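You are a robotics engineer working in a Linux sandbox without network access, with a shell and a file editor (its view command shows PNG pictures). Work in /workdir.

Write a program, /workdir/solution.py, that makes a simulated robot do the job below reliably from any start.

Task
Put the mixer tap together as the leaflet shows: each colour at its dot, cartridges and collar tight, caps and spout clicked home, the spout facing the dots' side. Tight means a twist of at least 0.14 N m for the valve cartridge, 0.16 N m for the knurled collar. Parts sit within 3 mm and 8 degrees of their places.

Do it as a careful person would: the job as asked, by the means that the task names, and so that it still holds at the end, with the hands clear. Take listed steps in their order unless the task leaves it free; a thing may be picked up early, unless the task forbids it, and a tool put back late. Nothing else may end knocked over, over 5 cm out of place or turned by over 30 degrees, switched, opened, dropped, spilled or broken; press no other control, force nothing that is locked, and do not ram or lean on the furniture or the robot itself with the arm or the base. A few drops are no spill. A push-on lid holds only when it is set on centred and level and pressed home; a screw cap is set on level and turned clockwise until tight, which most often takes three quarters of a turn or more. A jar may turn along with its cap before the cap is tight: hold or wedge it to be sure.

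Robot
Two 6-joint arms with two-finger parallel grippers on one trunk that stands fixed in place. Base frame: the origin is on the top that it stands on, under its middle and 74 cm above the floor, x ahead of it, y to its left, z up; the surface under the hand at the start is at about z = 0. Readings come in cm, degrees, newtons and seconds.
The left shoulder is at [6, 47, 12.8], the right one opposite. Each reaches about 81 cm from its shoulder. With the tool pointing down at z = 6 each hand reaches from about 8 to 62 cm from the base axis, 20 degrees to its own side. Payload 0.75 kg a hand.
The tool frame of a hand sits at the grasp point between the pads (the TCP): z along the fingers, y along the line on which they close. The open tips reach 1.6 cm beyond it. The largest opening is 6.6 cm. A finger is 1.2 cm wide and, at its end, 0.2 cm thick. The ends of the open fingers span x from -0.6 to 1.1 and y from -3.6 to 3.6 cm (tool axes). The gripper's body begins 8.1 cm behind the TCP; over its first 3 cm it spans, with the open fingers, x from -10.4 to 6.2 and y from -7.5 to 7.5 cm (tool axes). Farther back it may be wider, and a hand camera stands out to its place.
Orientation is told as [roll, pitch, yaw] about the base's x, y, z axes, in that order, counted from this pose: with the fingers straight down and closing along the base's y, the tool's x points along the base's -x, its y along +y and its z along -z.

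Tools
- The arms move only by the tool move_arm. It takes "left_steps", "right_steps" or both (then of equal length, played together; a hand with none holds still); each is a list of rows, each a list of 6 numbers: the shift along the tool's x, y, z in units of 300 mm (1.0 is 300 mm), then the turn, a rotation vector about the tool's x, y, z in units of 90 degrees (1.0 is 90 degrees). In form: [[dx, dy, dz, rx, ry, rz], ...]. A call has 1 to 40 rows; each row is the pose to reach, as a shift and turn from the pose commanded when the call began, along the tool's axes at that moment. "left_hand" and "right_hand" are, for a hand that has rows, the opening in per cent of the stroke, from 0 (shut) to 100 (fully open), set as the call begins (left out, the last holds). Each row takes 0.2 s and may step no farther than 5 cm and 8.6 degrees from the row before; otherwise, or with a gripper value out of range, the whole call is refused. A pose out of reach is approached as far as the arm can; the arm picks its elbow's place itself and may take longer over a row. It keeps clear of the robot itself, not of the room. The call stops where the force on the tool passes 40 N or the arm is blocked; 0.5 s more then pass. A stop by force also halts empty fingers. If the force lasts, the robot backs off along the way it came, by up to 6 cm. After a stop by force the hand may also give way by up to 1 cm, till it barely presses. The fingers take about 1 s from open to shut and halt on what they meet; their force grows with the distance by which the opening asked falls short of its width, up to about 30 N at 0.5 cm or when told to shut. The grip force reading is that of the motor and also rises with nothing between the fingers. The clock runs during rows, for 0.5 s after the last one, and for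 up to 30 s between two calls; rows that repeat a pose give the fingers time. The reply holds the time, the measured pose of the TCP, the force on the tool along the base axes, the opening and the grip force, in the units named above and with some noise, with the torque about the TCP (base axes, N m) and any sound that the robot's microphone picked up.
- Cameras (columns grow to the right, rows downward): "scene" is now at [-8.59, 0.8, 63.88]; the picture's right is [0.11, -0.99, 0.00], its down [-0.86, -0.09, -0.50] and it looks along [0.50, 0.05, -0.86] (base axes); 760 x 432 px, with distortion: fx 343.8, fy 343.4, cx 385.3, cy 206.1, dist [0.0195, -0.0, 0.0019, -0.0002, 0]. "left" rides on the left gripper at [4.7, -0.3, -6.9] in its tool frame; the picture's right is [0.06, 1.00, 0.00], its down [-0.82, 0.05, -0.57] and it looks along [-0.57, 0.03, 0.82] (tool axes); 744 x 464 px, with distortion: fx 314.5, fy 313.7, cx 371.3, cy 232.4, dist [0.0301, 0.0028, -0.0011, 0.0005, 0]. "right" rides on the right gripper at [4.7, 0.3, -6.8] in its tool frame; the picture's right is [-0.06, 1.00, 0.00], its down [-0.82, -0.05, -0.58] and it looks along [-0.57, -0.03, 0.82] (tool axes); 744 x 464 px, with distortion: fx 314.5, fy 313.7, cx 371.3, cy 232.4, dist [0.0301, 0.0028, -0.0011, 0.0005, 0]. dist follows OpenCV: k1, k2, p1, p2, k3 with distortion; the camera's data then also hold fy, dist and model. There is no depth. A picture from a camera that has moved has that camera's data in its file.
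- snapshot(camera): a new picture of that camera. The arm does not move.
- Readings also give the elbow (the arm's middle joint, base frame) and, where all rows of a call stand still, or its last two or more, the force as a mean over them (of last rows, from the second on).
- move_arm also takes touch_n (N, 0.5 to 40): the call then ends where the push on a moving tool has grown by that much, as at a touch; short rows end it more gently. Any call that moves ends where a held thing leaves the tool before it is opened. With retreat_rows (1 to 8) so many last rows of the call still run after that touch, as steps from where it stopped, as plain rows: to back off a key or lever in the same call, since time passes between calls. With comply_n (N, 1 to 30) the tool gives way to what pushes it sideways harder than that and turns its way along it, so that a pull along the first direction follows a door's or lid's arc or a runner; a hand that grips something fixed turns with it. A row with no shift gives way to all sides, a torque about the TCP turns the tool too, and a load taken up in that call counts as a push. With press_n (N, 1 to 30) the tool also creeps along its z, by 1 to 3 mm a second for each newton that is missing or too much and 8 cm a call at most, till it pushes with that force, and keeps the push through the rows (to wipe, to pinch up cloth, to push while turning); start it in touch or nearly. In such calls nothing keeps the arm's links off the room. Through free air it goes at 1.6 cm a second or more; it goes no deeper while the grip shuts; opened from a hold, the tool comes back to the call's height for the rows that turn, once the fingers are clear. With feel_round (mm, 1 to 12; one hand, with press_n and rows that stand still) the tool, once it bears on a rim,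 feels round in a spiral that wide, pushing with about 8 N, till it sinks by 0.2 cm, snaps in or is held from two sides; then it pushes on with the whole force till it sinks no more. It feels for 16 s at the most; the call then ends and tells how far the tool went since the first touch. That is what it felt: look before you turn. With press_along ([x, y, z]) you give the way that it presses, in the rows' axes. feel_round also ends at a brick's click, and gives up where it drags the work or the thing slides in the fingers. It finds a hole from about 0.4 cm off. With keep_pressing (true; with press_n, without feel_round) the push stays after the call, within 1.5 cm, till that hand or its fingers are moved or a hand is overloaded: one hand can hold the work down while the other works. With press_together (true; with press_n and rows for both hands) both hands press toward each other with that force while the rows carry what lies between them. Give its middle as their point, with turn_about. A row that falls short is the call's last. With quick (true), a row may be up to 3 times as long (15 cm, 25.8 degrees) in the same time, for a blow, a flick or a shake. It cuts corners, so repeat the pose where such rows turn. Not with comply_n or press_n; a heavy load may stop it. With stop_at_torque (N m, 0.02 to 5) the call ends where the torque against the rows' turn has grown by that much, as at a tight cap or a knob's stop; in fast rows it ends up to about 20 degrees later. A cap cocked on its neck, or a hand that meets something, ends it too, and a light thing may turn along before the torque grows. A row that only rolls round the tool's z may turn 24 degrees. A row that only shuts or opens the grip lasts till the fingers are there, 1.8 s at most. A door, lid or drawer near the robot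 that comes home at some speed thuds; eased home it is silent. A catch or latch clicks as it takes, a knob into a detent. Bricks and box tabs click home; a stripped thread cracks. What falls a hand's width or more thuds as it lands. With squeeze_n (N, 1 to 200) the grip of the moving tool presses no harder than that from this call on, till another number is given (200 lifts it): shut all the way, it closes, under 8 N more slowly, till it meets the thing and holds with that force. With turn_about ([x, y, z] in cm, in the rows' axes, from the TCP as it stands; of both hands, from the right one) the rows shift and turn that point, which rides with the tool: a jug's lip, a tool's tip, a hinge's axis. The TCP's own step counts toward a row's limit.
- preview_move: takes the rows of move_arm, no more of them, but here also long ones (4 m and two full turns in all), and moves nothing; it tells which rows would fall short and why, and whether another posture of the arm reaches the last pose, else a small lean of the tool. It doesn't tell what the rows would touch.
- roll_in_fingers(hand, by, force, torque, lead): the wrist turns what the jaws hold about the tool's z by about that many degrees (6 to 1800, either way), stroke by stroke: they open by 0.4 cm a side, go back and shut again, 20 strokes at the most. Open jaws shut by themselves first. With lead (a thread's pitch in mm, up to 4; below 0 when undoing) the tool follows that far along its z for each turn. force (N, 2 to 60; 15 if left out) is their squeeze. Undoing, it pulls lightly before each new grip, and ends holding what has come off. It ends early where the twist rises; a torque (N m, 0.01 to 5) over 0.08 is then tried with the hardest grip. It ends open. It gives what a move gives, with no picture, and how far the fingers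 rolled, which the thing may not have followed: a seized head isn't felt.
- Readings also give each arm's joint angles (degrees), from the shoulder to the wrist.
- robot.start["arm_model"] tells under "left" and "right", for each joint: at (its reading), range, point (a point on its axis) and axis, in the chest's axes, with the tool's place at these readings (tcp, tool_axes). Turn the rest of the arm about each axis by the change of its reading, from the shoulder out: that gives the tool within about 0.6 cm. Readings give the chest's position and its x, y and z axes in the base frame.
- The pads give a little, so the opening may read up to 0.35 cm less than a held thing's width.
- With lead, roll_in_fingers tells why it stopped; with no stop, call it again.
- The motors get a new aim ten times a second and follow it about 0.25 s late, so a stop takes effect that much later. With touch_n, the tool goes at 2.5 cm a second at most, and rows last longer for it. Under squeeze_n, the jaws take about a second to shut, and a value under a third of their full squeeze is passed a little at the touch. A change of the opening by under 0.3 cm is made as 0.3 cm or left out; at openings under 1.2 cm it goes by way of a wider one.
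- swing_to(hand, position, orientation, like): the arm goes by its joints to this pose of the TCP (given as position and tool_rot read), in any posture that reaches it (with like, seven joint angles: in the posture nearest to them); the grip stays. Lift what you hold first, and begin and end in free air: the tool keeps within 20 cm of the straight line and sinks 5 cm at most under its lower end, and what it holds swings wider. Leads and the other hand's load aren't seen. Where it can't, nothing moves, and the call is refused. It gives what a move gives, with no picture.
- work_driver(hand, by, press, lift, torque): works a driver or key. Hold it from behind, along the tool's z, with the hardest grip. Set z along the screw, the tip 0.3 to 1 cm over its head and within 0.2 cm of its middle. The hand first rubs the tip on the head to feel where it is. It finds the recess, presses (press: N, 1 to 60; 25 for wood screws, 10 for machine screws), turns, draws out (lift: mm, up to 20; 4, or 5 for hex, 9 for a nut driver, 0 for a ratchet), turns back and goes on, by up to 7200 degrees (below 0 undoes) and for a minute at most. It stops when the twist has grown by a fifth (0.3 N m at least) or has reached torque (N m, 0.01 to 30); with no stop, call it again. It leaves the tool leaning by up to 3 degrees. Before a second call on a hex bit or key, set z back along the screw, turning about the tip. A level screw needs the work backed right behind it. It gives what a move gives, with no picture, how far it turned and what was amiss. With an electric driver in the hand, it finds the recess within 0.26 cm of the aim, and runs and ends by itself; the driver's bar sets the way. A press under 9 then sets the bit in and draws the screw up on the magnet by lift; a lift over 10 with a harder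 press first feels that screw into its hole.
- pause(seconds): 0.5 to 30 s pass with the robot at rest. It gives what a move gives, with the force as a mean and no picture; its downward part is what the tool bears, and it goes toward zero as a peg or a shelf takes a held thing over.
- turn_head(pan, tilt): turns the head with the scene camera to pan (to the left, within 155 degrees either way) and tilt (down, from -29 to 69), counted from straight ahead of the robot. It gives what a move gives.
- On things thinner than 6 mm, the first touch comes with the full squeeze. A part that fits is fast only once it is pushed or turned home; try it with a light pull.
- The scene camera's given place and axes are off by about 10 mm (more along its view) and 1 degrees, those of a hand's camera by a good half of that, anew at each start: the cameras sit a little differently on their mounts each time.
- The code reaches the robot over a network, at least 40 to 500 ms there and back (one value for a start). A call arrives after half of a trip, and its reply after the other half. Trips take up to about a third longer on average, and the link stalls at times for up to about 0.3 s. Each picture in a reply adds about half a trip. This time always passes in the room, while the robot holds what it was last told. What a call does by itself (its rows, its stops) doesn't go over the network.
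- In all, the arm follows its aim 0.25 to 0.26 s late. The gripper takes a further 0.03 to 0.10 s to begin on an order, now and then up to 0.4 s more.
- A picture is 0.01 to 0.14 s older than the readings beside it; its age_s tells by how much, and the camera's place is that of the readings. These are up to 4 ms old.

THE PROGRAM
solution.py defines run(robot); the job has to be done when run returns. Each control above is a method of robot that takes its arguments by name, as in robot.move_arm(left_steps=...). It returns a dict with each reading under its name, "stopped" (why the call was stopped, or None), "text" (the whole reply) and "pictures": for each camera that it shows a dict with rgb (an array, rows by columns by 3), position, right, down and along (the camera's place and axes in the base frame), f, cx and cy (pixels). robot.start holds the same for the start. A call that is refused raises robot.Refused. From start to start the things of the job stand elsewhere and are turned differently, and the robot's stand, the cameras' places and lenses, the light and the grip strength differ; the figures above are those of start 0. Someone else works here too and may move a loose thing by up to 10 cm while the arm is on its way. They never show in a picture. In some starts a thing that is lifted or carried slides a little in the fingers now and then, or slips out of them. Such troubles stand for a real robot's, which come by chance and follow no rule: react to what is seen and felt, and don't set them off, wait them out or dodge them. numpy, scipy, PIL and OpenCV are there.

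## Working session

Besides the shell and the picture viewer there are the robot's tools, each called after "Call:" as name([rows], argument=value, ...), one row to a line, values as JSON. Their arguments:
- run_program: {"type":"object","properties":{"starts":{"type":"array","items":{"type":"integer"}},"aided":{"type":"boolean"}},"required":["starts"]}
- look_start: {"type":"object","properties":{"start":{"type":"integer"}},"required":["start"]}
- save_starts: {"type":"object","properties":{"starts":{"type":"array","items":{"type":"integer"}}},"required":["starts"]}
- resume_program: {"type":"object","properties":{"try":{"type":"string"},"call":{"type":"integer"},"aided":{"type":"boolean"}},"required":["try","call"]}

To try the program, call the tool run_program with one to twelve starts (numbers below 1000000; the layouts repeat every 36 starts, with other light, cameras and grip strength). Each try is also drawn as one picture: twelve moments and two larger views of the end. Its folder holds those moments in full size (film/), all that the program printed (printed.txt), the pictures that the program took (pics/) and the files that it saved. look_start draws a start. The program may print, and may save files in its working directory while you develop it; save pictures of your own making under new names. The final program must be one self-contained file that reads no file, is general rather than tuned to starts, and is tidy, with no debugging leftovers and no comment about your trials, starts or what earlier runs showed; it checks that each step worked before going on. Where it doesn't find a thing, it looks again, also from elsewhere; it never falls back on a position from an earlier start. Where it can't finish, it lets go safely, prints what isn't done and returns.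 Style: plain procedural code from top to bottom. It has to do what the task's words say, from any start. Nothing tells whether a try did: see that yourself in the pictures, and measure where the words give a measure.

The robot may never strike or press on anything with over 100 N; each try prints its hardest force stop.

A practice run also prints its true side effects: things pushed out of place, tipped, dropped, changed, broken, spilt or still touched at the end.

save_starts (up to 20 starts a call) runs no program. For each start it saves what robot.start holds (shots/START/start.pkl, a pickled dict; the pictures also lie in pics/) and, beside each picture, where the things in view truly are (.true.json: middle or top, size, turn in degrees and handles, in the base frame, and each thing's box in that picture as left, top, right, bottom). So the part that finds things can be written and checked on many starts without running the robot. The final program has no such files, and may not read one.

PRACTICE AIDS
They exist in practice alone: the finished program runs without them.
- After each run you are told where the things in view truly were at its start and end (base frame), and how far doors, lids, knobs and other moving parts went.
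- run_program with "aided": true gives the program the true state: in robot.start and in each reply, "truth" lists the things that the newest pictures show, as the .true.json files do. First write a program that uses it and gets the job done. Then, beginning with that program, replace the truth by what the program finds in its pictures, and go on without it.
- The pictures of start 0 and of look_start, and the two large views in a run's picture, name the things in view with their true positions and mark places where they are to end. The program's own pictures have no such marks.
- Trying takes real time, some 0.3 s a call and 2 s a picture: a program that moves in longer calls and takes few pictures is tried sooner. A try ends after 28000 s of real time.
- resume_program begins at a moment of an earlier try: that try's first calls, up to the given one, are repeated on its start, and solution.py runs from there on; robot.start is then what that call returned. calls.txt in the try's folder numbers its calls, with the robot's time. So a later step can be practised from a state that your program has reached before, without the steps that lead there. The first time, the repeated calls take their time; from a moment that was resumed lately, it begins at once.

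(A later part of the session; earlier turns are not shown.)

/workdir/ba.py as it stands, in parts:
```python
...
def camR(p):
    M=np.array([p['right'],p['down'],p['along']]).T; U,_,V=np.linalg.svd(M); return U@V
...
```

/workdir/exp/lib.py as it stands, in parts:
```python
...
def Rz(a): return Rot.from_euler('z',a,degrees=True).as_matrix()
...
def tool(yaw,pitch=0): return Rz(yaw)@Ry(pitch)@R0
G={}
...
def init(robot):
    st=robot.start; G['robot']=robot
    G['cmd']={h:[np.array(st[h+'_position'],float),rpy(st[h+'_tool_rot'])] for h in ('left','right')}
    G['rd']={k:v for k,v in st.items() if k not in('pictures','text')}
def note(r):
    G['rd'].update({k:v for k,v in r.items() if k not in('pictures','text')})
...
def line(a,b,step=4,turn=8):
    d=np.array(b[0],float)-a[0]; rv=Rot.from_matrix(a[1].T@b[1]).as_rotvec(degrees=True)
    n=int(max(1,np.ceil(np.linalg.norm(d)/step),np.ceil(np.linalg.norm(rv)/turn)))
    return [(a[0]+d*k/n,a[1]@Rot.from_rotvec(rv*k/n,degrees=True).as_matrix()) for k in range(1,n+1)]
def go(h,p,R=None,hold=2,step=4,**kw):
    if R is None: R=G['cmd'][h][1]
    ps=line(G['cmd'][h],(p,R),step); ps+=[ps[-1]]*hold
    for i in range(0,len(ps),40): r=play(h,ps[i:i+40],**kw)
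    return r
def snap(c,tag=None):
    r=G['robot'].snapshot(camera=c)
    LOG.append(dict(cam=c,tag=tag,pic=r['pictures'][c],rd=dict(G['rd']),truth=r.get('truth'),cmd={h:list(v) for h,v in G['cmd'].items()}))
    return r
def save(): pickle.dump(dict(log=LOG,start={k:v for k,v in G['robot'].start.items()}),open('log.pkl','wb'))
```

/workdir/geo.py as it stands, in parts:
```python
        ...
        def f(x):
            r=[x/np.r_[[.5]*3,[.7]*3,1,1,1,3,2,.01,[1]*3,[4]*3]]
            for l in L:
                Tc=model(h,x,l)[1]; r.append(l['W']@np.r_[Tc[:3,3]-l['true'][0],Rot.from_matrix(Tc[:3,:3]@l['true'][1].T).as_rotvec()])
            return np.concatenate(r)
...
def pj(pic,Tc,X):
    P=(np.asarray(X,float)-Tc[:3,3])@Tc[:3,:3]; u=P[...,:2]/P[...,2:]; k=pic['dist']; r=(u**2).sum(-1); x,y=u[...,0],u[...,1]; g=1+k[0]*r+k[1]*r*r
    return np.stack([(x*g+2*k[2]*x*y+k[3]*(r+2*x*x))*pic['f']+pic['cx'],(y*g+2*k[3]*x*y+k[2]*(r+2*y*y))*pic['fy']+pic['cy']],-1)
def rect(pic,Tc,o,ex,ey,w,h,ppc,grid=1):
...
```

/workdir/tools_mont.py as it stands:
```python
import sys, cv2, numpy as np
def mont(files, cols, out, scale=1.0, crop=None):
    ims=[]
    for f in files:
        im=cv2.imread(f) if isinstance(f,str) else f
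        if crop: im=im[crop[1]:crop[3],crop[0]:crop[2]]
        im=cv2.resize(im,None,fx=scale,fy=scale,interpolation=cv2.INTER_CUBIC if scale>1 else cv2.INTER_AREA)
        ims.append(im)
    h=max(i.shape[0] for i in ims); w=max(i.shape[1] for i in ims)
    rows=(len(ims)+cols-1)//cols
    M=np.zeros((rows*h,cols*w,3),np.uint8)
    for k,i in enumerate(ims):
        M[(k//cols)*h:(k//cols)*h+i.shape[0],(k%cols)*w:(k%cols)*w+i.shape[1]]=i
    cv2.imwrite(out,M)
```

View /workdir/tmp/m.png

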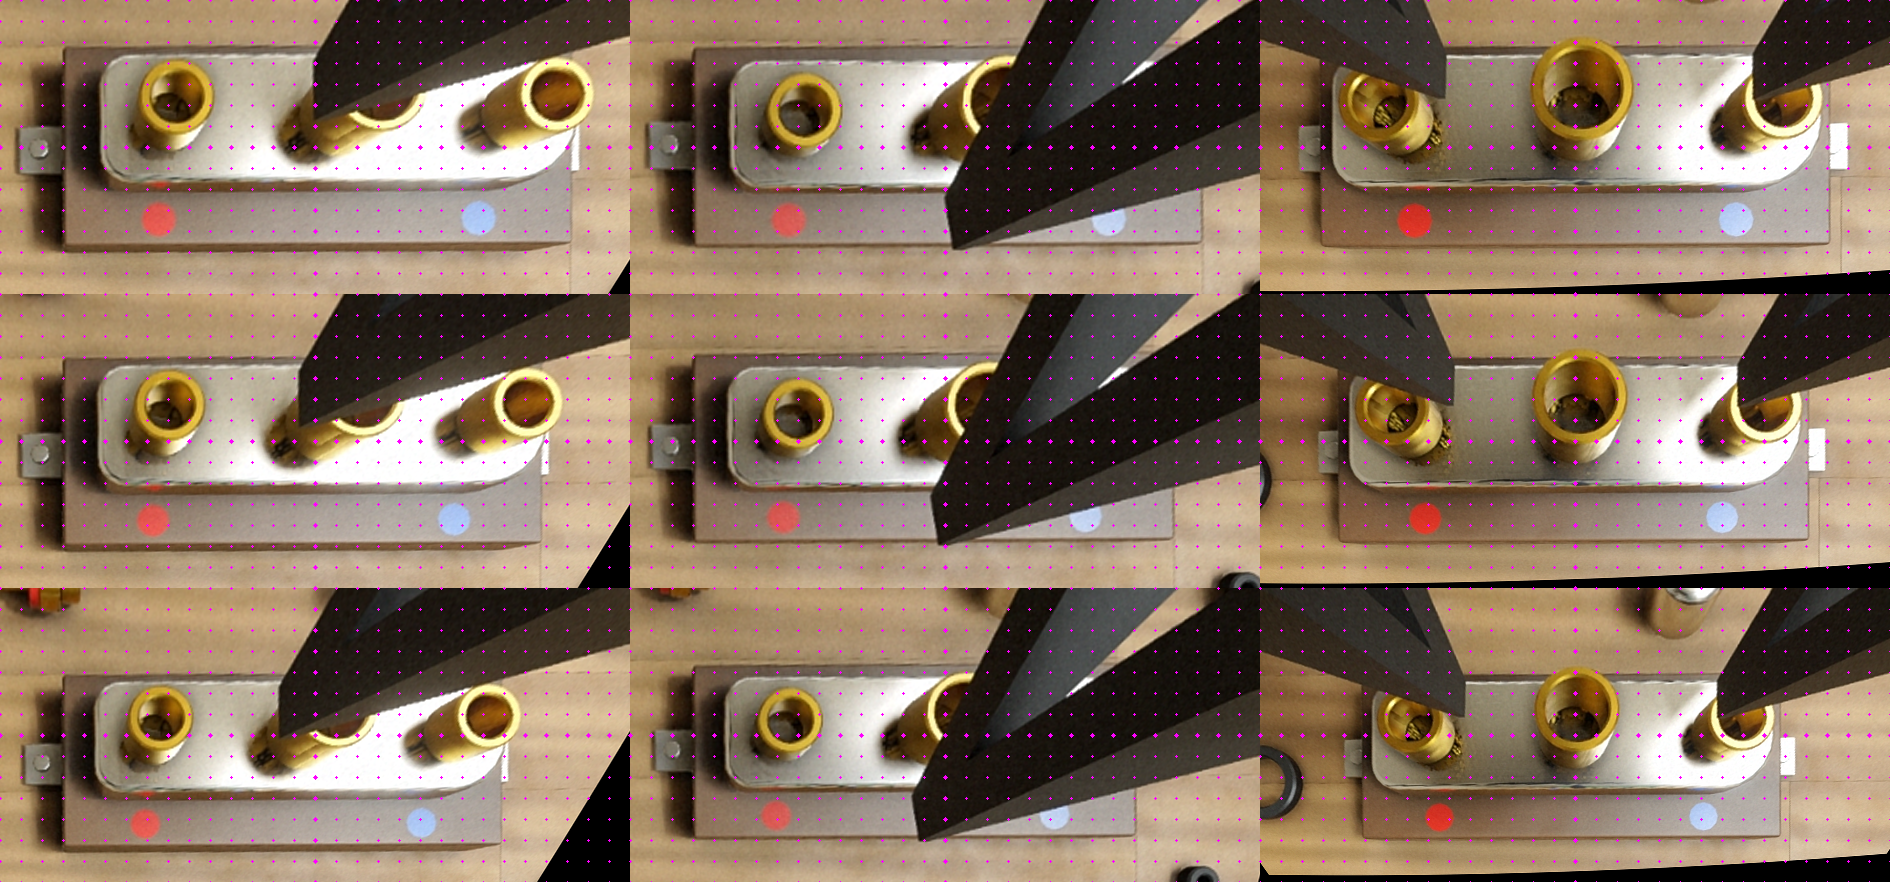

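```bash
cd /workdir; cat > meas.py <<'E'
from geo import *
from tools_mont import *
from scipy.optimize import minimize
from scipy.ndimage import map_coordinates
def prep(l,sig=0.8):
    if 'g' not in l or l['sig']!=sig:
        im=cv2.GaussianBlur(l['pic']['rgb'].astype(np.float32),(0,0),sig)
        l['g']=(cv2.Sobel(im,-1,1,0)/8,cv2.Sobel(im,-1,0,1)/8); l['sig']=sig
def samp(im,uv): return cv2.remap(im,uv[...,0].astype(np.float32).reshape(1,-1),uv[...,1].astype(np.float32).reshape(1,-1),cv2.INTER_CUBIC).reshape(uv.shape[:-1]+im.shape[2:])
def strength(l,X):
    uv=pj(l['pic'],l['Tcam'],X); t=np.gradient(uv,axis=-2); t/=np.linalg.norm(t,axis=-1,keepdims=True)
    gx,gy=samp(l['g'][0],uv),samp(l['g'][1],uv)
    gn=np.linalg.norm(gx*t[...,1:]-gy*t[...,:1],axis=-1); gt=np.linalg.norm(gx*t[...,:1]+gy*t[...,1:],axis=-1)
    return np.maximum(gn-gt,0)*(((X-l['Tcam'][:3,3])@l['Tcam'][:3,2])>2)
A=np.linspace(0,2*np.pi,90)
def circ(c,r): return np.array(c)+r*np.c_[np.cos(A),np.sin(A),0*A]
def best(L,f,x0,sigs=(2.5,1.2,.7),st=.1):
    x=np.array(x0,float)
    for s in sigs:
        for l in L: prep(l,s)
        r=minimize(lambda x:-sum(np.sqrt(strength(l,X)+1).mean() for X in f(x) for l in L),x,method='Nelder-Mead',options=dict(initial_simplex=np.r_[[x],x+np.eye(len(x))*st*s],xatol=.003,fatol=1e-3)); x=r.x
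    return x
def prof(L,c,rs,zs):
    for l in L: prep(l,.7)
    return np.array([sum(np.sqrt(strength(l,np.array([circ([c[0],c[1],z],r) for r in rs]))).mean(1) for l in L) for z in zs])
def profim(P,rs,zs,ppc=150):
    P=(P-P.min())/np.ptp(P); im=cv2.applyColorMap((P**1.5*255).astype(np.uint8),cv2.COLORMAP_TURBO)[::-1]
    im=cv2.resize(im,(int(np.ptp(rs)*ppc),int(np.ptp(zs)*ppc)))
    for r in np.arange(0,5,.5):
        x=int((r-rs[0])*ppc); cv2.line(im,(x,0),(x,15),(255,255,255)); cv2.putText(im,'%.1f'%r,(x,28),0,.4,(255,255,255))
    for z in np.arange(-1,15,.5):
        y=int((zs[-1]-z)*ppc); cv2.line(im,(0,y),(15,y),(255,255,255)); cv2.putText(im,'%.1f'%z,(16,y),0,.4,(255,255,255))
    return im
def peaks(P,rs,zs,n=6):
    from scipy.ndimage import maximum_filter
    i,j=np.nonzero(P==maximum_filter(P,7)); o=np.argsort(-P[i,j])[:n]
    return ['r%.2f z%.2f (%.2f)'%(rs[j[k]],zs[i[k]],P[i[k],j[k]]/P.max()) for k in o]
E
python3 - <<'E'
from meas import *
D=pickle.load(open('runs/006_start0/cal.pkl','rb')); L=[l for l in D['log'] if l['tag']=='p']
near=lambda c,d=26:[l for l in L if np.linalg.norm(l['Tcam'][:3,3]-c)<d]
ims=[];cs=[]
for c,r in (([35.2,10.5,6.2],1.35),([35.2,3,6.8],1.75),([35.2,-4.7,6.2],1.35)):
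    Ls=near(c,24); x=best(Ls,lambda x:[circ(x[:3],x[3])],c+[r]); print(len(Ls),x); cs.append(x)
    rs=np.arange(.6,2.1,.02); zs=np.arange(3.5,8,.04); P=prof(Ls,x,rs,zs); print(peaks(P,rs,zs)); ims.append(profim(P,rs,zs))
mont(ims,3,'tmp/m.png')
for c in ([30.6,10.5,2],[30.6,-4.7,2]): print('dot',best(near(c),lambda x:[circ(x[:3],x[3])],c+[.8]))
seg=lambda a,b:np.linspace(a,b,60)
print('front',best(L,lambda x:[seg([x[0],13,x[2]],[x[1],-7,x[2]])],[29.4,29.4,2]))
print('back',best(L,lambda x:[seg([x[0],13,x[2]],[x[1],-7,x[2]])],[38.7,38.7,2]))
print('left',best(L,lambda x:[seg([30,x[0],x[1]],[38,x[0],x[1]])],[15,2]))
print('right',best(L,lambda x:[seg([30,x[0],x[1]],[38,x[0],x[1]])],[-9.1,2]))
print('deck back',best(L,lambda x:[seg([x[0],10,x[1]],[x[0],-4,x[1]])],[38,4]))
print('deck front',best(L,lambda x:[seg([x[0],10,x[1]],[x[0],-4,x[1]])],[32.2,4]))
E
```

```text
26 [34.7  10.63  6.29  1.26]
['r1.26 z6.30 (1.00)', 'r0.92 z6.14 (0.69)', 'r1.70 z4.50 (0.61)', 'r0.76 z4.58 (0.53)', 'r0.64 z4.86 (0.52)', 'r1.04 z3.90 (0.48)']
29 [34.49  3.01  7.3   1.39]
['r1.40 z7.30 (1.00)', 'r1.74 z7.34 (0.71)', 'r1.58 z7.10 (0.69)', 'r1.78 z4.50 (0.41)', 'r1.54 z4.10 (0.37)', 'r1.80 z3.50 (0.34)']
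26 [34.53 -4.44  6.42  1.08]
['r1.08 z6.42 (1.00)', 'r1.42 z6.42 (0.80)', 'r1.52 z4.58 (0.46)', 'r0.76 z5.26 (0.42)', 'r0.98 z4.54 (0.40)', 'r1.38 z3.50 (0.37)']
dot [30.49 10.55  2.39  0.79]
dot [30.53 -4.45  2.43  0.79]
front [29.4  29.47  2.15]
back [38.66 38.75  2.32]
left [14.94  2.35]
right [-8.94  2.33]
deck back [38.71  2.3 ]
deck front [31.77  4.06]
```

View /workdir/tmp/m.png

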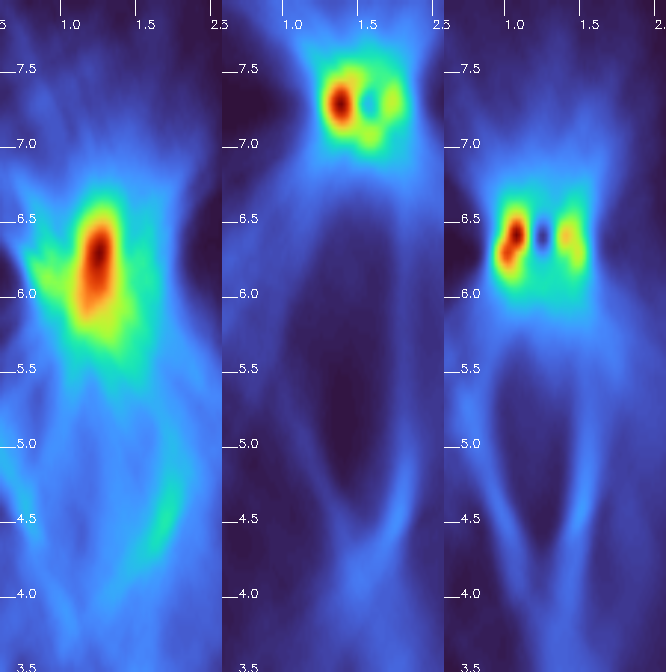

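```bash
cd /workdir; cat > exp/e5.py <<'E'
def run(robot):
    init(robot)
    r=robot.swing_to(hand='right',position=[25,-45,25],orientation=[0,0,0]); print(r['text']); note(r)
    G['cmd']['right']=[np.array([25,-45,25.]),tool(0)]
    r=robot.swing_to(hand='left',position=[30,25,20],orientation=[0,0,0]); print(r['text']); note(r)
    G['cmd']['left']=[np.array([30,25,20.]),tool(0)]
    T=robot.start['truth']; h='left'
    for i in (0,1,2,3,8,10,11,14,15):
        t=T[i]; p=np.array(t['centre'])
        az=np.degrees(np.arctan2(p[1]-47,p[0]-6))
        if i==2: h='right'; az=40
        else: h='left'
        if i==14: az=-60
        if i==11: az=-50
        if i==8: az=-30
        for a,b in ((0,0),(-70,0),(60,0),(0,-30)):
            cur=G['cmd'][h][0]
            go(h,[cur[0],cur[1],14],hold=0,step=2)
            R=tool(az+a,b); q=p+[0,0,t['size'][2]/2*(i!=11)+3.4+(2 if i in(14,2,11) else 0)]
            if b: q=q+Rz(az)@[-4,0,-1]
            go(h,[q[0],q[1],14],R,hold=0,step=2)
            go(h,q,R,step=2); snap(h,i)
        if i==2: go(h,[40,-8,22]); go(h,[25,-30,22],tool(0))
    go('left',[30,25,20],tool(0))
    h='right'
    for p,a,b in (([38,-23,22],0,0),([36,-23,13],0,-35),([38,-33,20],40,-10),([38,-13,20],-40,-10),([44,-23,21],0,10),([44,-23,21],-70,0),([44,-23,21],70,0)):
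        go(h,p,tool(a,b),step=2); snap(h,'spout')
    save()
E
cat exp/lib.py exp/e5.py > solution.py
```

```text
(no output)
```

Call:
run_program(starts=[0], aided=true)

```text
start 0: the program ran to its end; ended at 312 s after 163 calls; force stops 0; side effects: none; picture: runs/007_start0/film.png
truly, at the start (base frame, cm): seat seal middle [18.2, 21.3, 0.4], turned 157.0 degrees; base ring middle [32.9, 22.3, 0.4], turned 90.0 degrees; valve shroud middle [44.1, -3.7, 1.7], turned -103.0 degrees; cross handle middle [23.8, 29.4, 0.8], turned 92.0 degrees; seat seal middle [26.8, -14.3, 0.4], turned -156.0 degrees; base ring middle [16.7, -35.6, 0.4], turned -61.0 degrees; valve shroud middle [13.2, -2.5, 1.7], turned 75.0 degrees; cross handle middle [11.0, -12.7, 0.8], turned 168.0 degrees; flow strainer middle [13.9, 18.3, 0.4], turned -99.0 degrees; spout bush middle [48.9, -38.7, 0.7], turned -160.0 degrees; spout seal middle [29.9, 47.1, 0.4], turned -31.0 degrees; valve cartridge middle [44.5, 16.8, 1.4], turned 87.0 degrees; index cap middle [34.5, -28.8, 0.6], turned -41.0 degrees; valve cartridge middle [52.7, 33.7, 1.4], turned -101.0 degrees; index cap middle [24.6, 4.2, 0.6], turned -70.0 degrees; knurled collar middle [31.9, 33.9, 0.9], turned -108.0 degrees
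truly, at the end (base frame, cm): seat seal middle [18.2, 21.3, 0.4], turned 157.0 degrees; base ring middle [32.9, 22.3, 0.4], turned 90.0 degrees; valve shroud middle [44.1, -3.7, 1.7], turned -103.0 degrees; cross handle middle [23.8, 29.4, 0.8], turned 92.0 degrees; seat seal middle [26.8, -14.3, 0.4], turned -156.0 degrees; base ring middle [16.7, -35.6, 0.4], turned -61.0 degrees; valve shroud middle [13.2, -2.5, 1.7], turned 75.0 degrees; cross handle middle [11.0, -12.7, 0.8], turned 168.0 degrees; flow strainer middle [13.9, 18.3, 0.4], turned -99.0 degrees; spout bush middle [48.9, -38.7, 0.7], turned -160.0 degrees; spout seal middle [29.9, 47.1, 0.4], turned -31.0 degrees; valve cartridge middle [44.5, 16.8, 1.4], turned 87.0 degrees; index cap middle [34.5, -28.8, 0.6], turned -41.0 degrees; valve cartridge middle [52.7, 33.7, 1.4], turned -101.0 degrees; index cap middle [24.6, 4.2, 0.6], turned -70.0 degrees; knurled collar middle [31.9, 33.9, 0.9], turned -108.0 degrees
0.13, 0.0]
right_gripper_width: 6.6
right_grip_force: 0.0
right_joint angles: [6.1, -31.0, 0.0, 115.0, 0.2, 96.9, 6.0]
right_elbow: [-4.31, -48.1, 41.61]
chest position: [-0.01, 0.01, 12.8]
chest axes: [[1.0, 0.0, 0.0], [0.0, 1.0, 0.0], [0.0, 0.0, 1.0]]
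head pan, tilt: [6.2, 59.7]
RESYNC ['stops so far: 1', 'stopped in row 9 (left hand): the arm was blocked (upper arm on something outside); the commanded pose is now the measured one']
RESYNC ['stops so far: 2', 'stopped in row 5 (left hand): the arm was blocked (upper arm on something outside); the commanded pose is now the measured one']
RESYNC ['right hand out of reach, approached as far as the arm can: row 23 (row 23: the arm is stretched; short by 1.0 cm and 1.0 degrees)', 'stops so far: 2']
RESYNC ['right hand out of reach, approached as far as the arm can: row 3 (row 3: the arm is stretched; short by 1.9 cm and 0.0 degrees)', 'stops so far: 2']
RESYNC ['right hand out of reach, approached as far as the arm can: row 3 (row 3: the arm is stretched; short by 0.3 cm and 4.0 degrees)', 'stops so far: 2']
RESYNC ['right hand out of reach, approached as far as the arm can: row 2 (row 2: the arm is stretched; short by 0.5 cm and 0.0 degrees)', 'stops so far: 2']
RESYNC ['right hand out of reach, approached as far as the arm can: row 5 (row 5: the arm is stretched; short by 0.3 cm and 8.0 degrees)', 'stops so far: 2']
RESYNC ['right hand out of reach, approached as far as the arm can: row 2 (row 2: the arm is stretched; short by 0.6 cm and 0.0 degrees)', 'stops so far: 2']
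RESYNC ['stops so far: 3', 'stopped in row 8 (left hand): the arm was blocked (upper arm on something outside); the commanded pose is now the measured one']
RESYNC ['stops so far: 4', 'stopped in row 4 (left hand): the arm was blocked (upper arm on something outside); the commanded pose is now the measured one']
RESYNC ['stops so far: 5', 'stopped in row 3 (left hand): the arm was blocked; the commanded pose is now the measured one']
RESYNC ["left hand out of reach, approached as far as the arm can: row 2 (row 2: the arm would meet the robot's body; short by 0.5 cm and 9.0 degrees)", 'stops so far: 5']
RESYNC ["left hand out of reach, approached as far as the arm can: row 1 (row 1: the arm would meet the robot's body; short by 1.4 cm and 8.0 degrees)", 'stops so far: 5']
RESYNC ["left hand out of reach, approached as far as the arm can: row 6 (row 6: the arm would meet the robot's body; short by 1.5 cm and 0.0 degrees)", 'stops so far: 5']
```

```bash
cd /workdir; head -50 runs/007_start0/printed.txt | cut -c1-200 | grep -v "^chest\|^head"| head -40; python3 - <<'E'
import pickle
L=pickle.load(open('runs/007_start0/log.pkl','rb'))['log']
for l in L:
    h=l['cam'];r=l['rd']
    if l['tag'] in(0,10,3,8): print(l['tag'],r['time_s'],r[h+'_position'],r[h+'_tool_rot'],r[h+'_joint angles'],r[h+'_elbow'],str(r['stopped'])[:60])
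E
cat > exp/e6.py <<'E'
def run(robot):
    init(robot)
    for p,t in ((50,20),(95,25),(140,30),(-50,20),(-95,25),(-140,30)):
        note(robot.turn_head(pan=p,tilt=t)); snap('scene')
    save()
E
cat exp/lib.py exp/e6.py > solution.py
```

```text
time_s: 2.2
left_position: [31.43, 16.08, 24.12]
left_tool_rot: [0.6, 0.5, -0.2]
left_ft_force: [0.9, -0.4, 0.8]
left_wrist_torque: [0.06, -0.02, 0.0]
left_gripper_width: 6.6
left_grip_force: 0.0
left_joint angles: [50.5, 8.7, 0.0, 76.4, 0.1, 95.7, 50.3]
left_elbow: [12.6, 38.91, 41.59]
right_position: [25.05, -44.9, 24.79]
right_tool_rot: [0.1, 0.9, 0.1]
right_ft_force: [2.8, 0.6, 1.9]
right_wrist_torque: [0.01, 0.13, -0.01]
right_gripper_width: 6.6
right_grip_force: 0.1
right_joint angles: [6.1, -31.0, 0.0, 114.9, 0.2, 96.9, 6.0]
right_elbow: [-4.31, -48.1, 41.61]
time_s: 3.8
left_position: [29.98, 24.87, 19.33]
left_tool_rot: [1.0, 1.0, 0.0]
left_ft_force: [3.6, -4.0, 1.7]
left_wrist_torque: [0.1, 0.17, 0.0]
left_gripper_width: 6.6
left_grip_force: 0.0
left_joint angles: [42.7, -4.9, 0.0, 102.3, 0.0, 84.0, 42.7]
left_elbow: [8.51, 44.69, 43.19]
right_position: [25.04, -44.91, 24.76]
right_tool_rot: [0.1, 0.9, 0.1]
right_ft_force: [2.7, 0.9, 2.6]
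right_wrist_torque: [-0.01, 0.13, 0.0]
right_gripper_width: 6.6
right_grip_force: 0.0
right_joint angles: [6.1, -31.0, 0.0, 115.0, 0.2, 96.9, 6.0]
right_elbow: [-4.31, -48.1, 41.61]
RESYNC ['stops so far: 1', 'stopped in row 9 (left hand): the arm was blocked (upper arm on something outside); the commanded pose is now the measured one']
RESYNC ['stops so far: 2', 'stopped in row 5 (left hand): the arm was blocked (upper arm on something outside); the commanded pose is now the measured one']
RESYNC ['right hand out of reach, approached as far as the arm can: row 23 (row 23: the arm is stretched; short by 1.0 cm and 1.0 degrees)', 'stops so far: 2']
RESYNC ['right hand out of reach, approached as far as the arm can: row 3 (row 3: the arm is stretched; short by 1.9 cm and 0.0 degrees)', 'stops so far: 2']
RESYNC ['right hand out of reach, approached as far as the arm can: row 3 (row 3: the arm is stretched; short by 0.3 cm and 4.0 degrees)', 'stops so far: 2']
RESYNC ['right hand out of reach, approached as far as the arm can: row 2 (row 2: the arm is stretched; short by 0.5 cm and 0.0 degrees)', 'stops so far: 2']
0 10.2 [18.18, 21.44, 4.14] [0.1, 0.3, -64.4] [64.6, -1.6, 0.0, 130.6, -0.2, 51.3, 0.3] [8.2, 42.39, 43.0] None
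0 17.6 [18.18, 21.41, 4.23] [-0.4, 0.3, -134.4] [64.6, -1.6, 0.0, 130.4, -0.2, 51.7, -69.8] [8.19, 42.39, 42.99] None
0 26.4 [18.16, 21.48, 4.16] [0.1, 0.2, -4.7] [64.4, -1.9, 0.0, 130.7, 0.2, 51.3, 59.5] [8.19, 42.49, 43.01] None
0 33.7 [16.74, 24.49, 3.85] [0.4, -30.5, -64.5] [65.1, -22.2, 0.0, 158.7, -3.1, 13.0, 3.5] [3.48, 52.29, 42.81] None
3 106.5 [23.91, 29.28, 5.26] [0.0, -0.7, -44.7] [44.6, -9.2, 0.0, 136.4, 0.1, 52.2, -0.1] [6.8, 46.18, 43.4] None
3 113.9 [23.85, 29.26, 5.23] [0.6, -0.2, -114.6] [44.8, -9.2, 0.0, 136.5, 0.0, 52.2, -69.8] [6.79, 46.22, 43.4] None
3 123.0 [23.91, 29.25, 5.21] [-0.7, 0.0, 15.2] [44.4, -9.1, 0.0, 136.4, 0.5, 52.2, 59.3] [6.81, 46.2, 43.39] None
3 130.1 [21.2, 31.88, 4.59] [0.1, -30.5, -45.1] [44.9, -33.7, 0.0, 163.6, -0.1, 19.6, -0.2] [-2.31, 55.2, 41.08] None
8 136.3 [14.03, 18.73, 4.11] [0.3, -0.2, -30.1] [74.4, 0.0, 0.0, 128.6, -0.4, 51.5, 44.5] [7.6, 41.3, 42.81] None
8 143.7 [14.08, 18.36, 4.59] [0.1, -0.2, -99.7] [74.2, -0.1, 0.0, 127.6, 0.0, 52.3, -25.5] [7.58, 41.28, 42.78] None
8 152.5 [14.09, 18.28, 4.47] [-0.1, 0.1, 30.0] [74.2, 0.2, 0.0, 127.5, 0.1, 52.1, 104.1] [7.6, 41.21, 42.81] None
8 157.2 [13.75, 18.64, 13.83] [-0.7, -2.8, 25.0] [76.7, -9.5, 0.0, 118.2, -3.0, 71.2, 102.5] [6.2, 46.08, 43.42] None
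10 165.4 [29.96, 46.74, 4.1] [-1.0, 0.0, 0.2] [-0.2, -9.4, 0.0, 139.4, 1.3, 50.0, -0.9] [7.01, 46.99, 43.39] None
10 172.8 [29.96, 46.72, 4.19] [-0.6, -1.0, -70.2] [-0.2, -9.4, 0.0, 139.2, 1.4, 50.4, -71.4] [6.99, 47.0, 43.4] None
10 181.7 [29.98, 46.75, 4.2] [-0.3, 1.0, 60.1] [-0.2, -9.3, 0.0, 139.2, 1.4, 50.4, 59.0] [7.0, 46.99, 43.4] None
10 188.9 [25.9, 46.65, 4.66] [-1.5, -29.9, 0.7] [-0.2, -38.7, 0.0, 165.4, 3.1, 23.4, -2.4] [-8.09, 46.9, 39.9] None
```

Call:
run_program(starts=[0,4])

```text
start 0: the program ran to its end; ended at 16 s after 12 calls; force stops 0; side effects: none; picture: runs/008_start0/film.png
truly, at the start (base frame, cm): seat seal middle [18.2, 21.3, 0.4], turned 157.0 degrees; base ring middle [32.9, 22.3, 0.4], turned 90.0 degrees; valve shroud middle [44.1, -3.7, 1.7], turned -103.0 degrees; cross handle middle [23.8, 29.4, 0.8], turned 92.0 degrees; seat seal middle [26.8, -14.3, 0.4], turned -156.0 degrees; base ring middle [16.7, -35.6, 0.4], turned -61.0 degrees; valve shroud middle [13.2, -2.5, 1.7], turned 75.0 degrees; cross handle middle [11.0, -12.7, 0.8], turned 168.0 degrees; flow strainer middle [13.9, 18.3, 0.4], turned -99.0 degrees; spout bush middle [48.9, -38.7, 0.7], turned -160.0 degrees; spout seal middle [29.9, 47.1, 0.4], turned -31.0 degrees; valve cartridge middle [44.5, 16.8, 1.4], turned 87.0 degrees; index cap middle [34.5, -28.8, 0.6], turned -41.0 degrees; valve cartridge middle [52.7, 33.7, 1.4], turned -101.0 degrees; index cap middle [24.6, 4.2, 0.6], turned -70.0 degrees; knurled collar middle [31.9, 33.9, 0.9], turned -108.0 degrees
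truly, at the end (base frame, cm): base ring middle [32.9, 22.3, 0.4], turned 90.0 degrees; valve shroud middle [44.1, -3.7, 1.7], turned -103.0 degrees; cross handle middle [23.8, 29.4, 0.8], turned 92.0 degrees; seat seal middle [26.8, -14.3, 0.4], turned -156.0 degrees; spout seal middle [29.9, 47.1, 0.4], turned -31.0 degrees; valve cartridge middle [44.5, 16.8, 1.4], turned 87.0 degrees; index cap middle [34.5, -28.8, 0.6], turned -41.0 degrees; index cap middle [24.6, 4.2, 0.6], turned -70.0 degrees; knurled collar middle [31.9, 33.9, 0.9], turned -108.0 degrees; tap spout middle [45.0, -23.4, 7.7], turned 0.0 degrees; mixer tap leaflet middle [60.1, 1.6, 13.3], turned -96.0 degrees

start 4: the program ran to its end; ended at 13 s after 12 calls; force stops 0; side effects: none; picture: runs/008_start4/film.png
truly, at the start (base frame, cm): seat seal middle [16.6, 29.8, 0.4], turned 30.0 degrees; base ring middle [19.7, 60.2, 0.4], turned 13.0 degrees; valve shroud middle [12.1, 15.4, 1.7], turned 166.0 degrees; cross handle middle [36.0, 57.5, 0.8], turned 43.0 degrees; seat seal middle [42.9, 7.1, 0.4], turned 109.0 degrees; base ring middle [12.8, -12.6, 0.4], turned 43.0 degrees; valve shroud middle [30.4, -22.6, 1.7], turned -63.0 degrees; cross handle middle [1.5, 11.2, 0.8], turned -141.0 degrees; flow strainer middle [21.4, 11.5, 0.4], turned 141.0 degrees; spout bush middle [39.9, 16.5, 0.7], turned 162.0 degrees; spout seal middle [39.5, 32.7, 0.4], turned -53.0 degrees; valve cartridge middle [25.5, 41.9, 1.4], turned 176.0 degrees; index cap middle [13.2, 3.5, 0.6], turned 100.0 degrees; valve cartridge middle [49.3, 53.8, 1.4], turned -14.0 degrees; index cap middle [-0.6, 36.0, 0.6], turned 68.0 degrees; knurled collar middle [23.7, 50.5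, 0.9], turned 100.0 degrees
truly, at the end (base frame, cm): base ring middle [19.7, 60.2, 0.4], turned 13.0 degrees; cross handle middle [36.0, 57.5, 0.8], turned 43.0 degrees; flow strainer middle [21.4, 11.5, 0.4], turned 141.0 degrees; spout seal middle [39.5, 32.7, 0.4], turned -53.0 degrees; valve cartridge middle [25.5, 41.9, 1.4], turned 176.0 degrees; valve cartridge middle [49.3, 53.8, 1.4], turned -14.0 degrees; knurled collar middle [23.7, 50.5, 0.9], turned 100.0 degrees; tap spout middle [40.0, -8.5, 7.7], turned 0.0 degrees
```

```bash
cd /workdir; python3 -c "
from tools_mont import *
import pickle
ims=[]
for s in (0,4):
  L=pickle.load(open(f'runs/008_start{s}/log.pkl','rb'))['log']
  ims+=[l['pic']['rgb'][:,:,::-1].copy() for l in L]
mont(ims,3,'tmp/m.png',0.75)
"; grep -n "blocked" -B0 runs/007_start0/printed.txt | head -1; sed -n 1,200p runs/007_start0/calls.txt | tr '\n' ';' | cut -c1-1500
```

```text
41:RESYNC ['stops so far: 1', 'stopped in row 9 (left hand): the arm was blocked (upper arm on something outside); the commanded pose is now the measured one']
1 2.2 s swing_to;2 3.8 s swing_to;3 5.2 s move_arm;4 8.0 s move_arm;5 10.2 s move_arm;6 10.7 s snapshot;7 12.7 s move_arm;8 15.3 s move_arm;9 17.6 s move_arm;10 17.9 s snapshot;11 19.9 s move_arm;12 24.2 s move_arm;13 26.4 s move_arm;14 26.8 s snapshot;15 28.8 s move_arm;16 31.5 s move_arm;17 33.7 s move_arm;18 34.1 s snapshot;19 36.1 s move_arm;20 38.8 s move_arm;21 41.0 s move_arm;22 41.4 s snapshot;23 43.5 s move_arm;24 46.1 s move_arm;25 48.4 s move_arm;26 48.8 s snapshot;27 50.8 s move_arm;28 55.0 s move_arm;29 57.3 s move_arm;30 57.7 s snapshot;31 59.7 s move_arm;32 62.3 s move_arm;33 64.8 s move_arm;34 65.2 s snapshot;35 67.5 s move_arm;36 73.1 s move_arm;37 74.9 s move_arm;38 75.3 s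 snapshot;39 76.9 s move_arm;40 78.3 s move_arm;41 81.0 s move_arm;42 81.4 s snapshot;43 82.8 s move_arm;44 84.7 s move_arm;45 88.6 s move_arm;46 88.9 s snapshot;47 90.6 s move_arm;48 93.3 s move_arm;49 95.3 s move_arm;50 95.7 s snapshot;51 97.9 s move_arm;52 100.6 s move_arm;53 102.6 s move_arm;54 104.3 s move_arm;55 106.5 s move_arm;56 107.0 s snapshot;57 109.0 s move_arm;58 111.7 s move_arm;59 113.9 s move_arm;60 114.3 s snapshot;61 116.4 s move_arm;62 120.7 s move_arm;63 123.0 s move_arm;64 123.3 s snapshot;65 125.4 s move_arm;66 127.8 s move_arm;67 130.1 s move_arm;68 130.4 s snapshot;69 132.1 s move_arm;70 133.4 s move_arm;71 136.3 s move_arm;72 136.7 s snapshot;73 138.7 s move_arm;74 141.3 s move_arm;75 143.7 s move_arm;76 144.0 s snapshot;77 146.0 s move_arm;78 150.3 s move_arm;79 1
```

View /workdir/tmp/m.png

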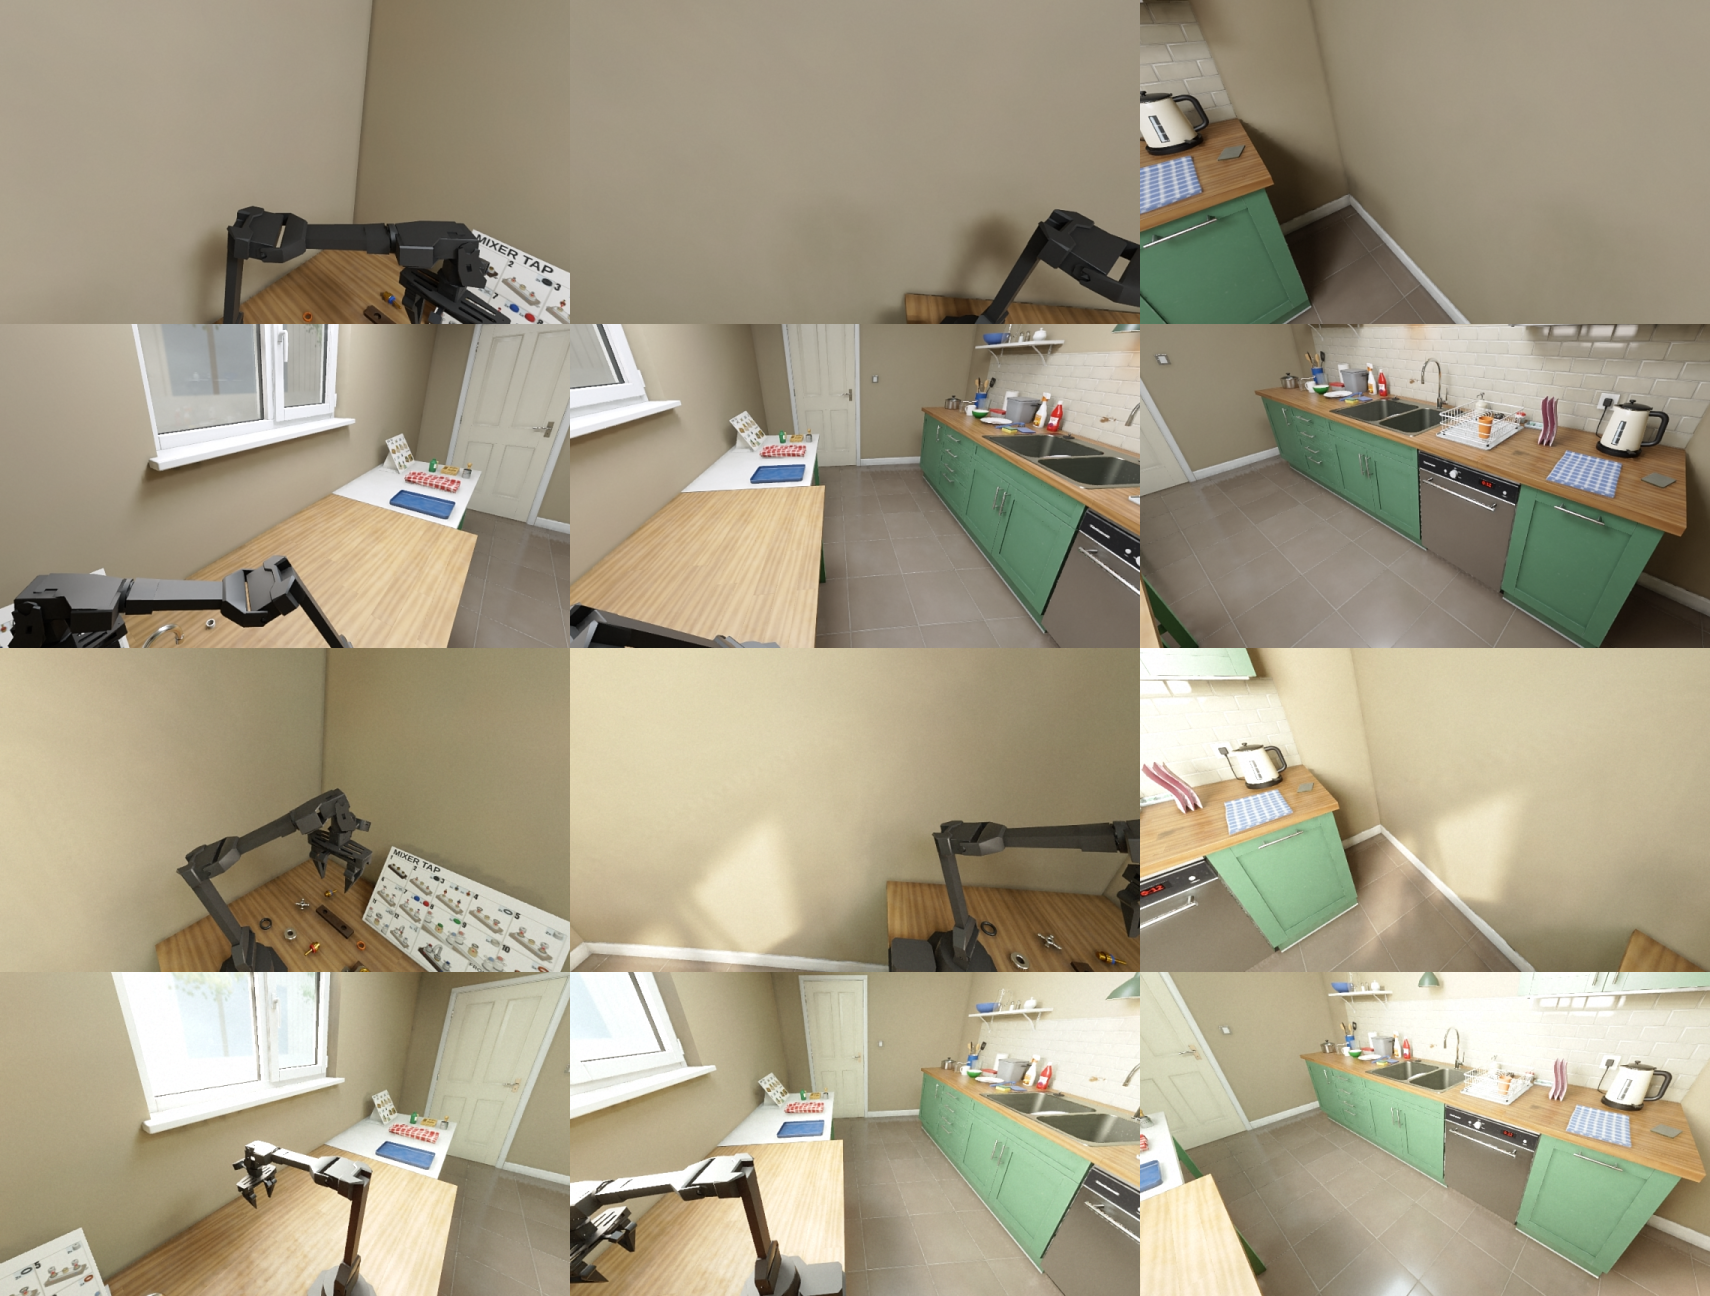

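```bash
cd /workdir
python3 - <<'E'
from meas import *
ims=[]
for s in range(20):
    st=pickle.load(open(f'shots/{s}/start.pkl','rb')); p=st['pictures']['scene']
    im=rect(p,T(camR(p),p['position']),[32,15,0],[0,-1,0],[-1,0,0],130,90,3.6,grid=10)
    for y in (47,-47,0): cv2.circle(im,(int((15-y+65)*3.6),int((32-6*(y!=0)+45)*3.6)),4,(0,255,255),-1)
    cv2.putText(im,str(s),(5,20),0,.7,(255,255,255),2); ims.append(im)
mont(ims,4,'tmp/m.png')
E
```

```text
(no output)
```

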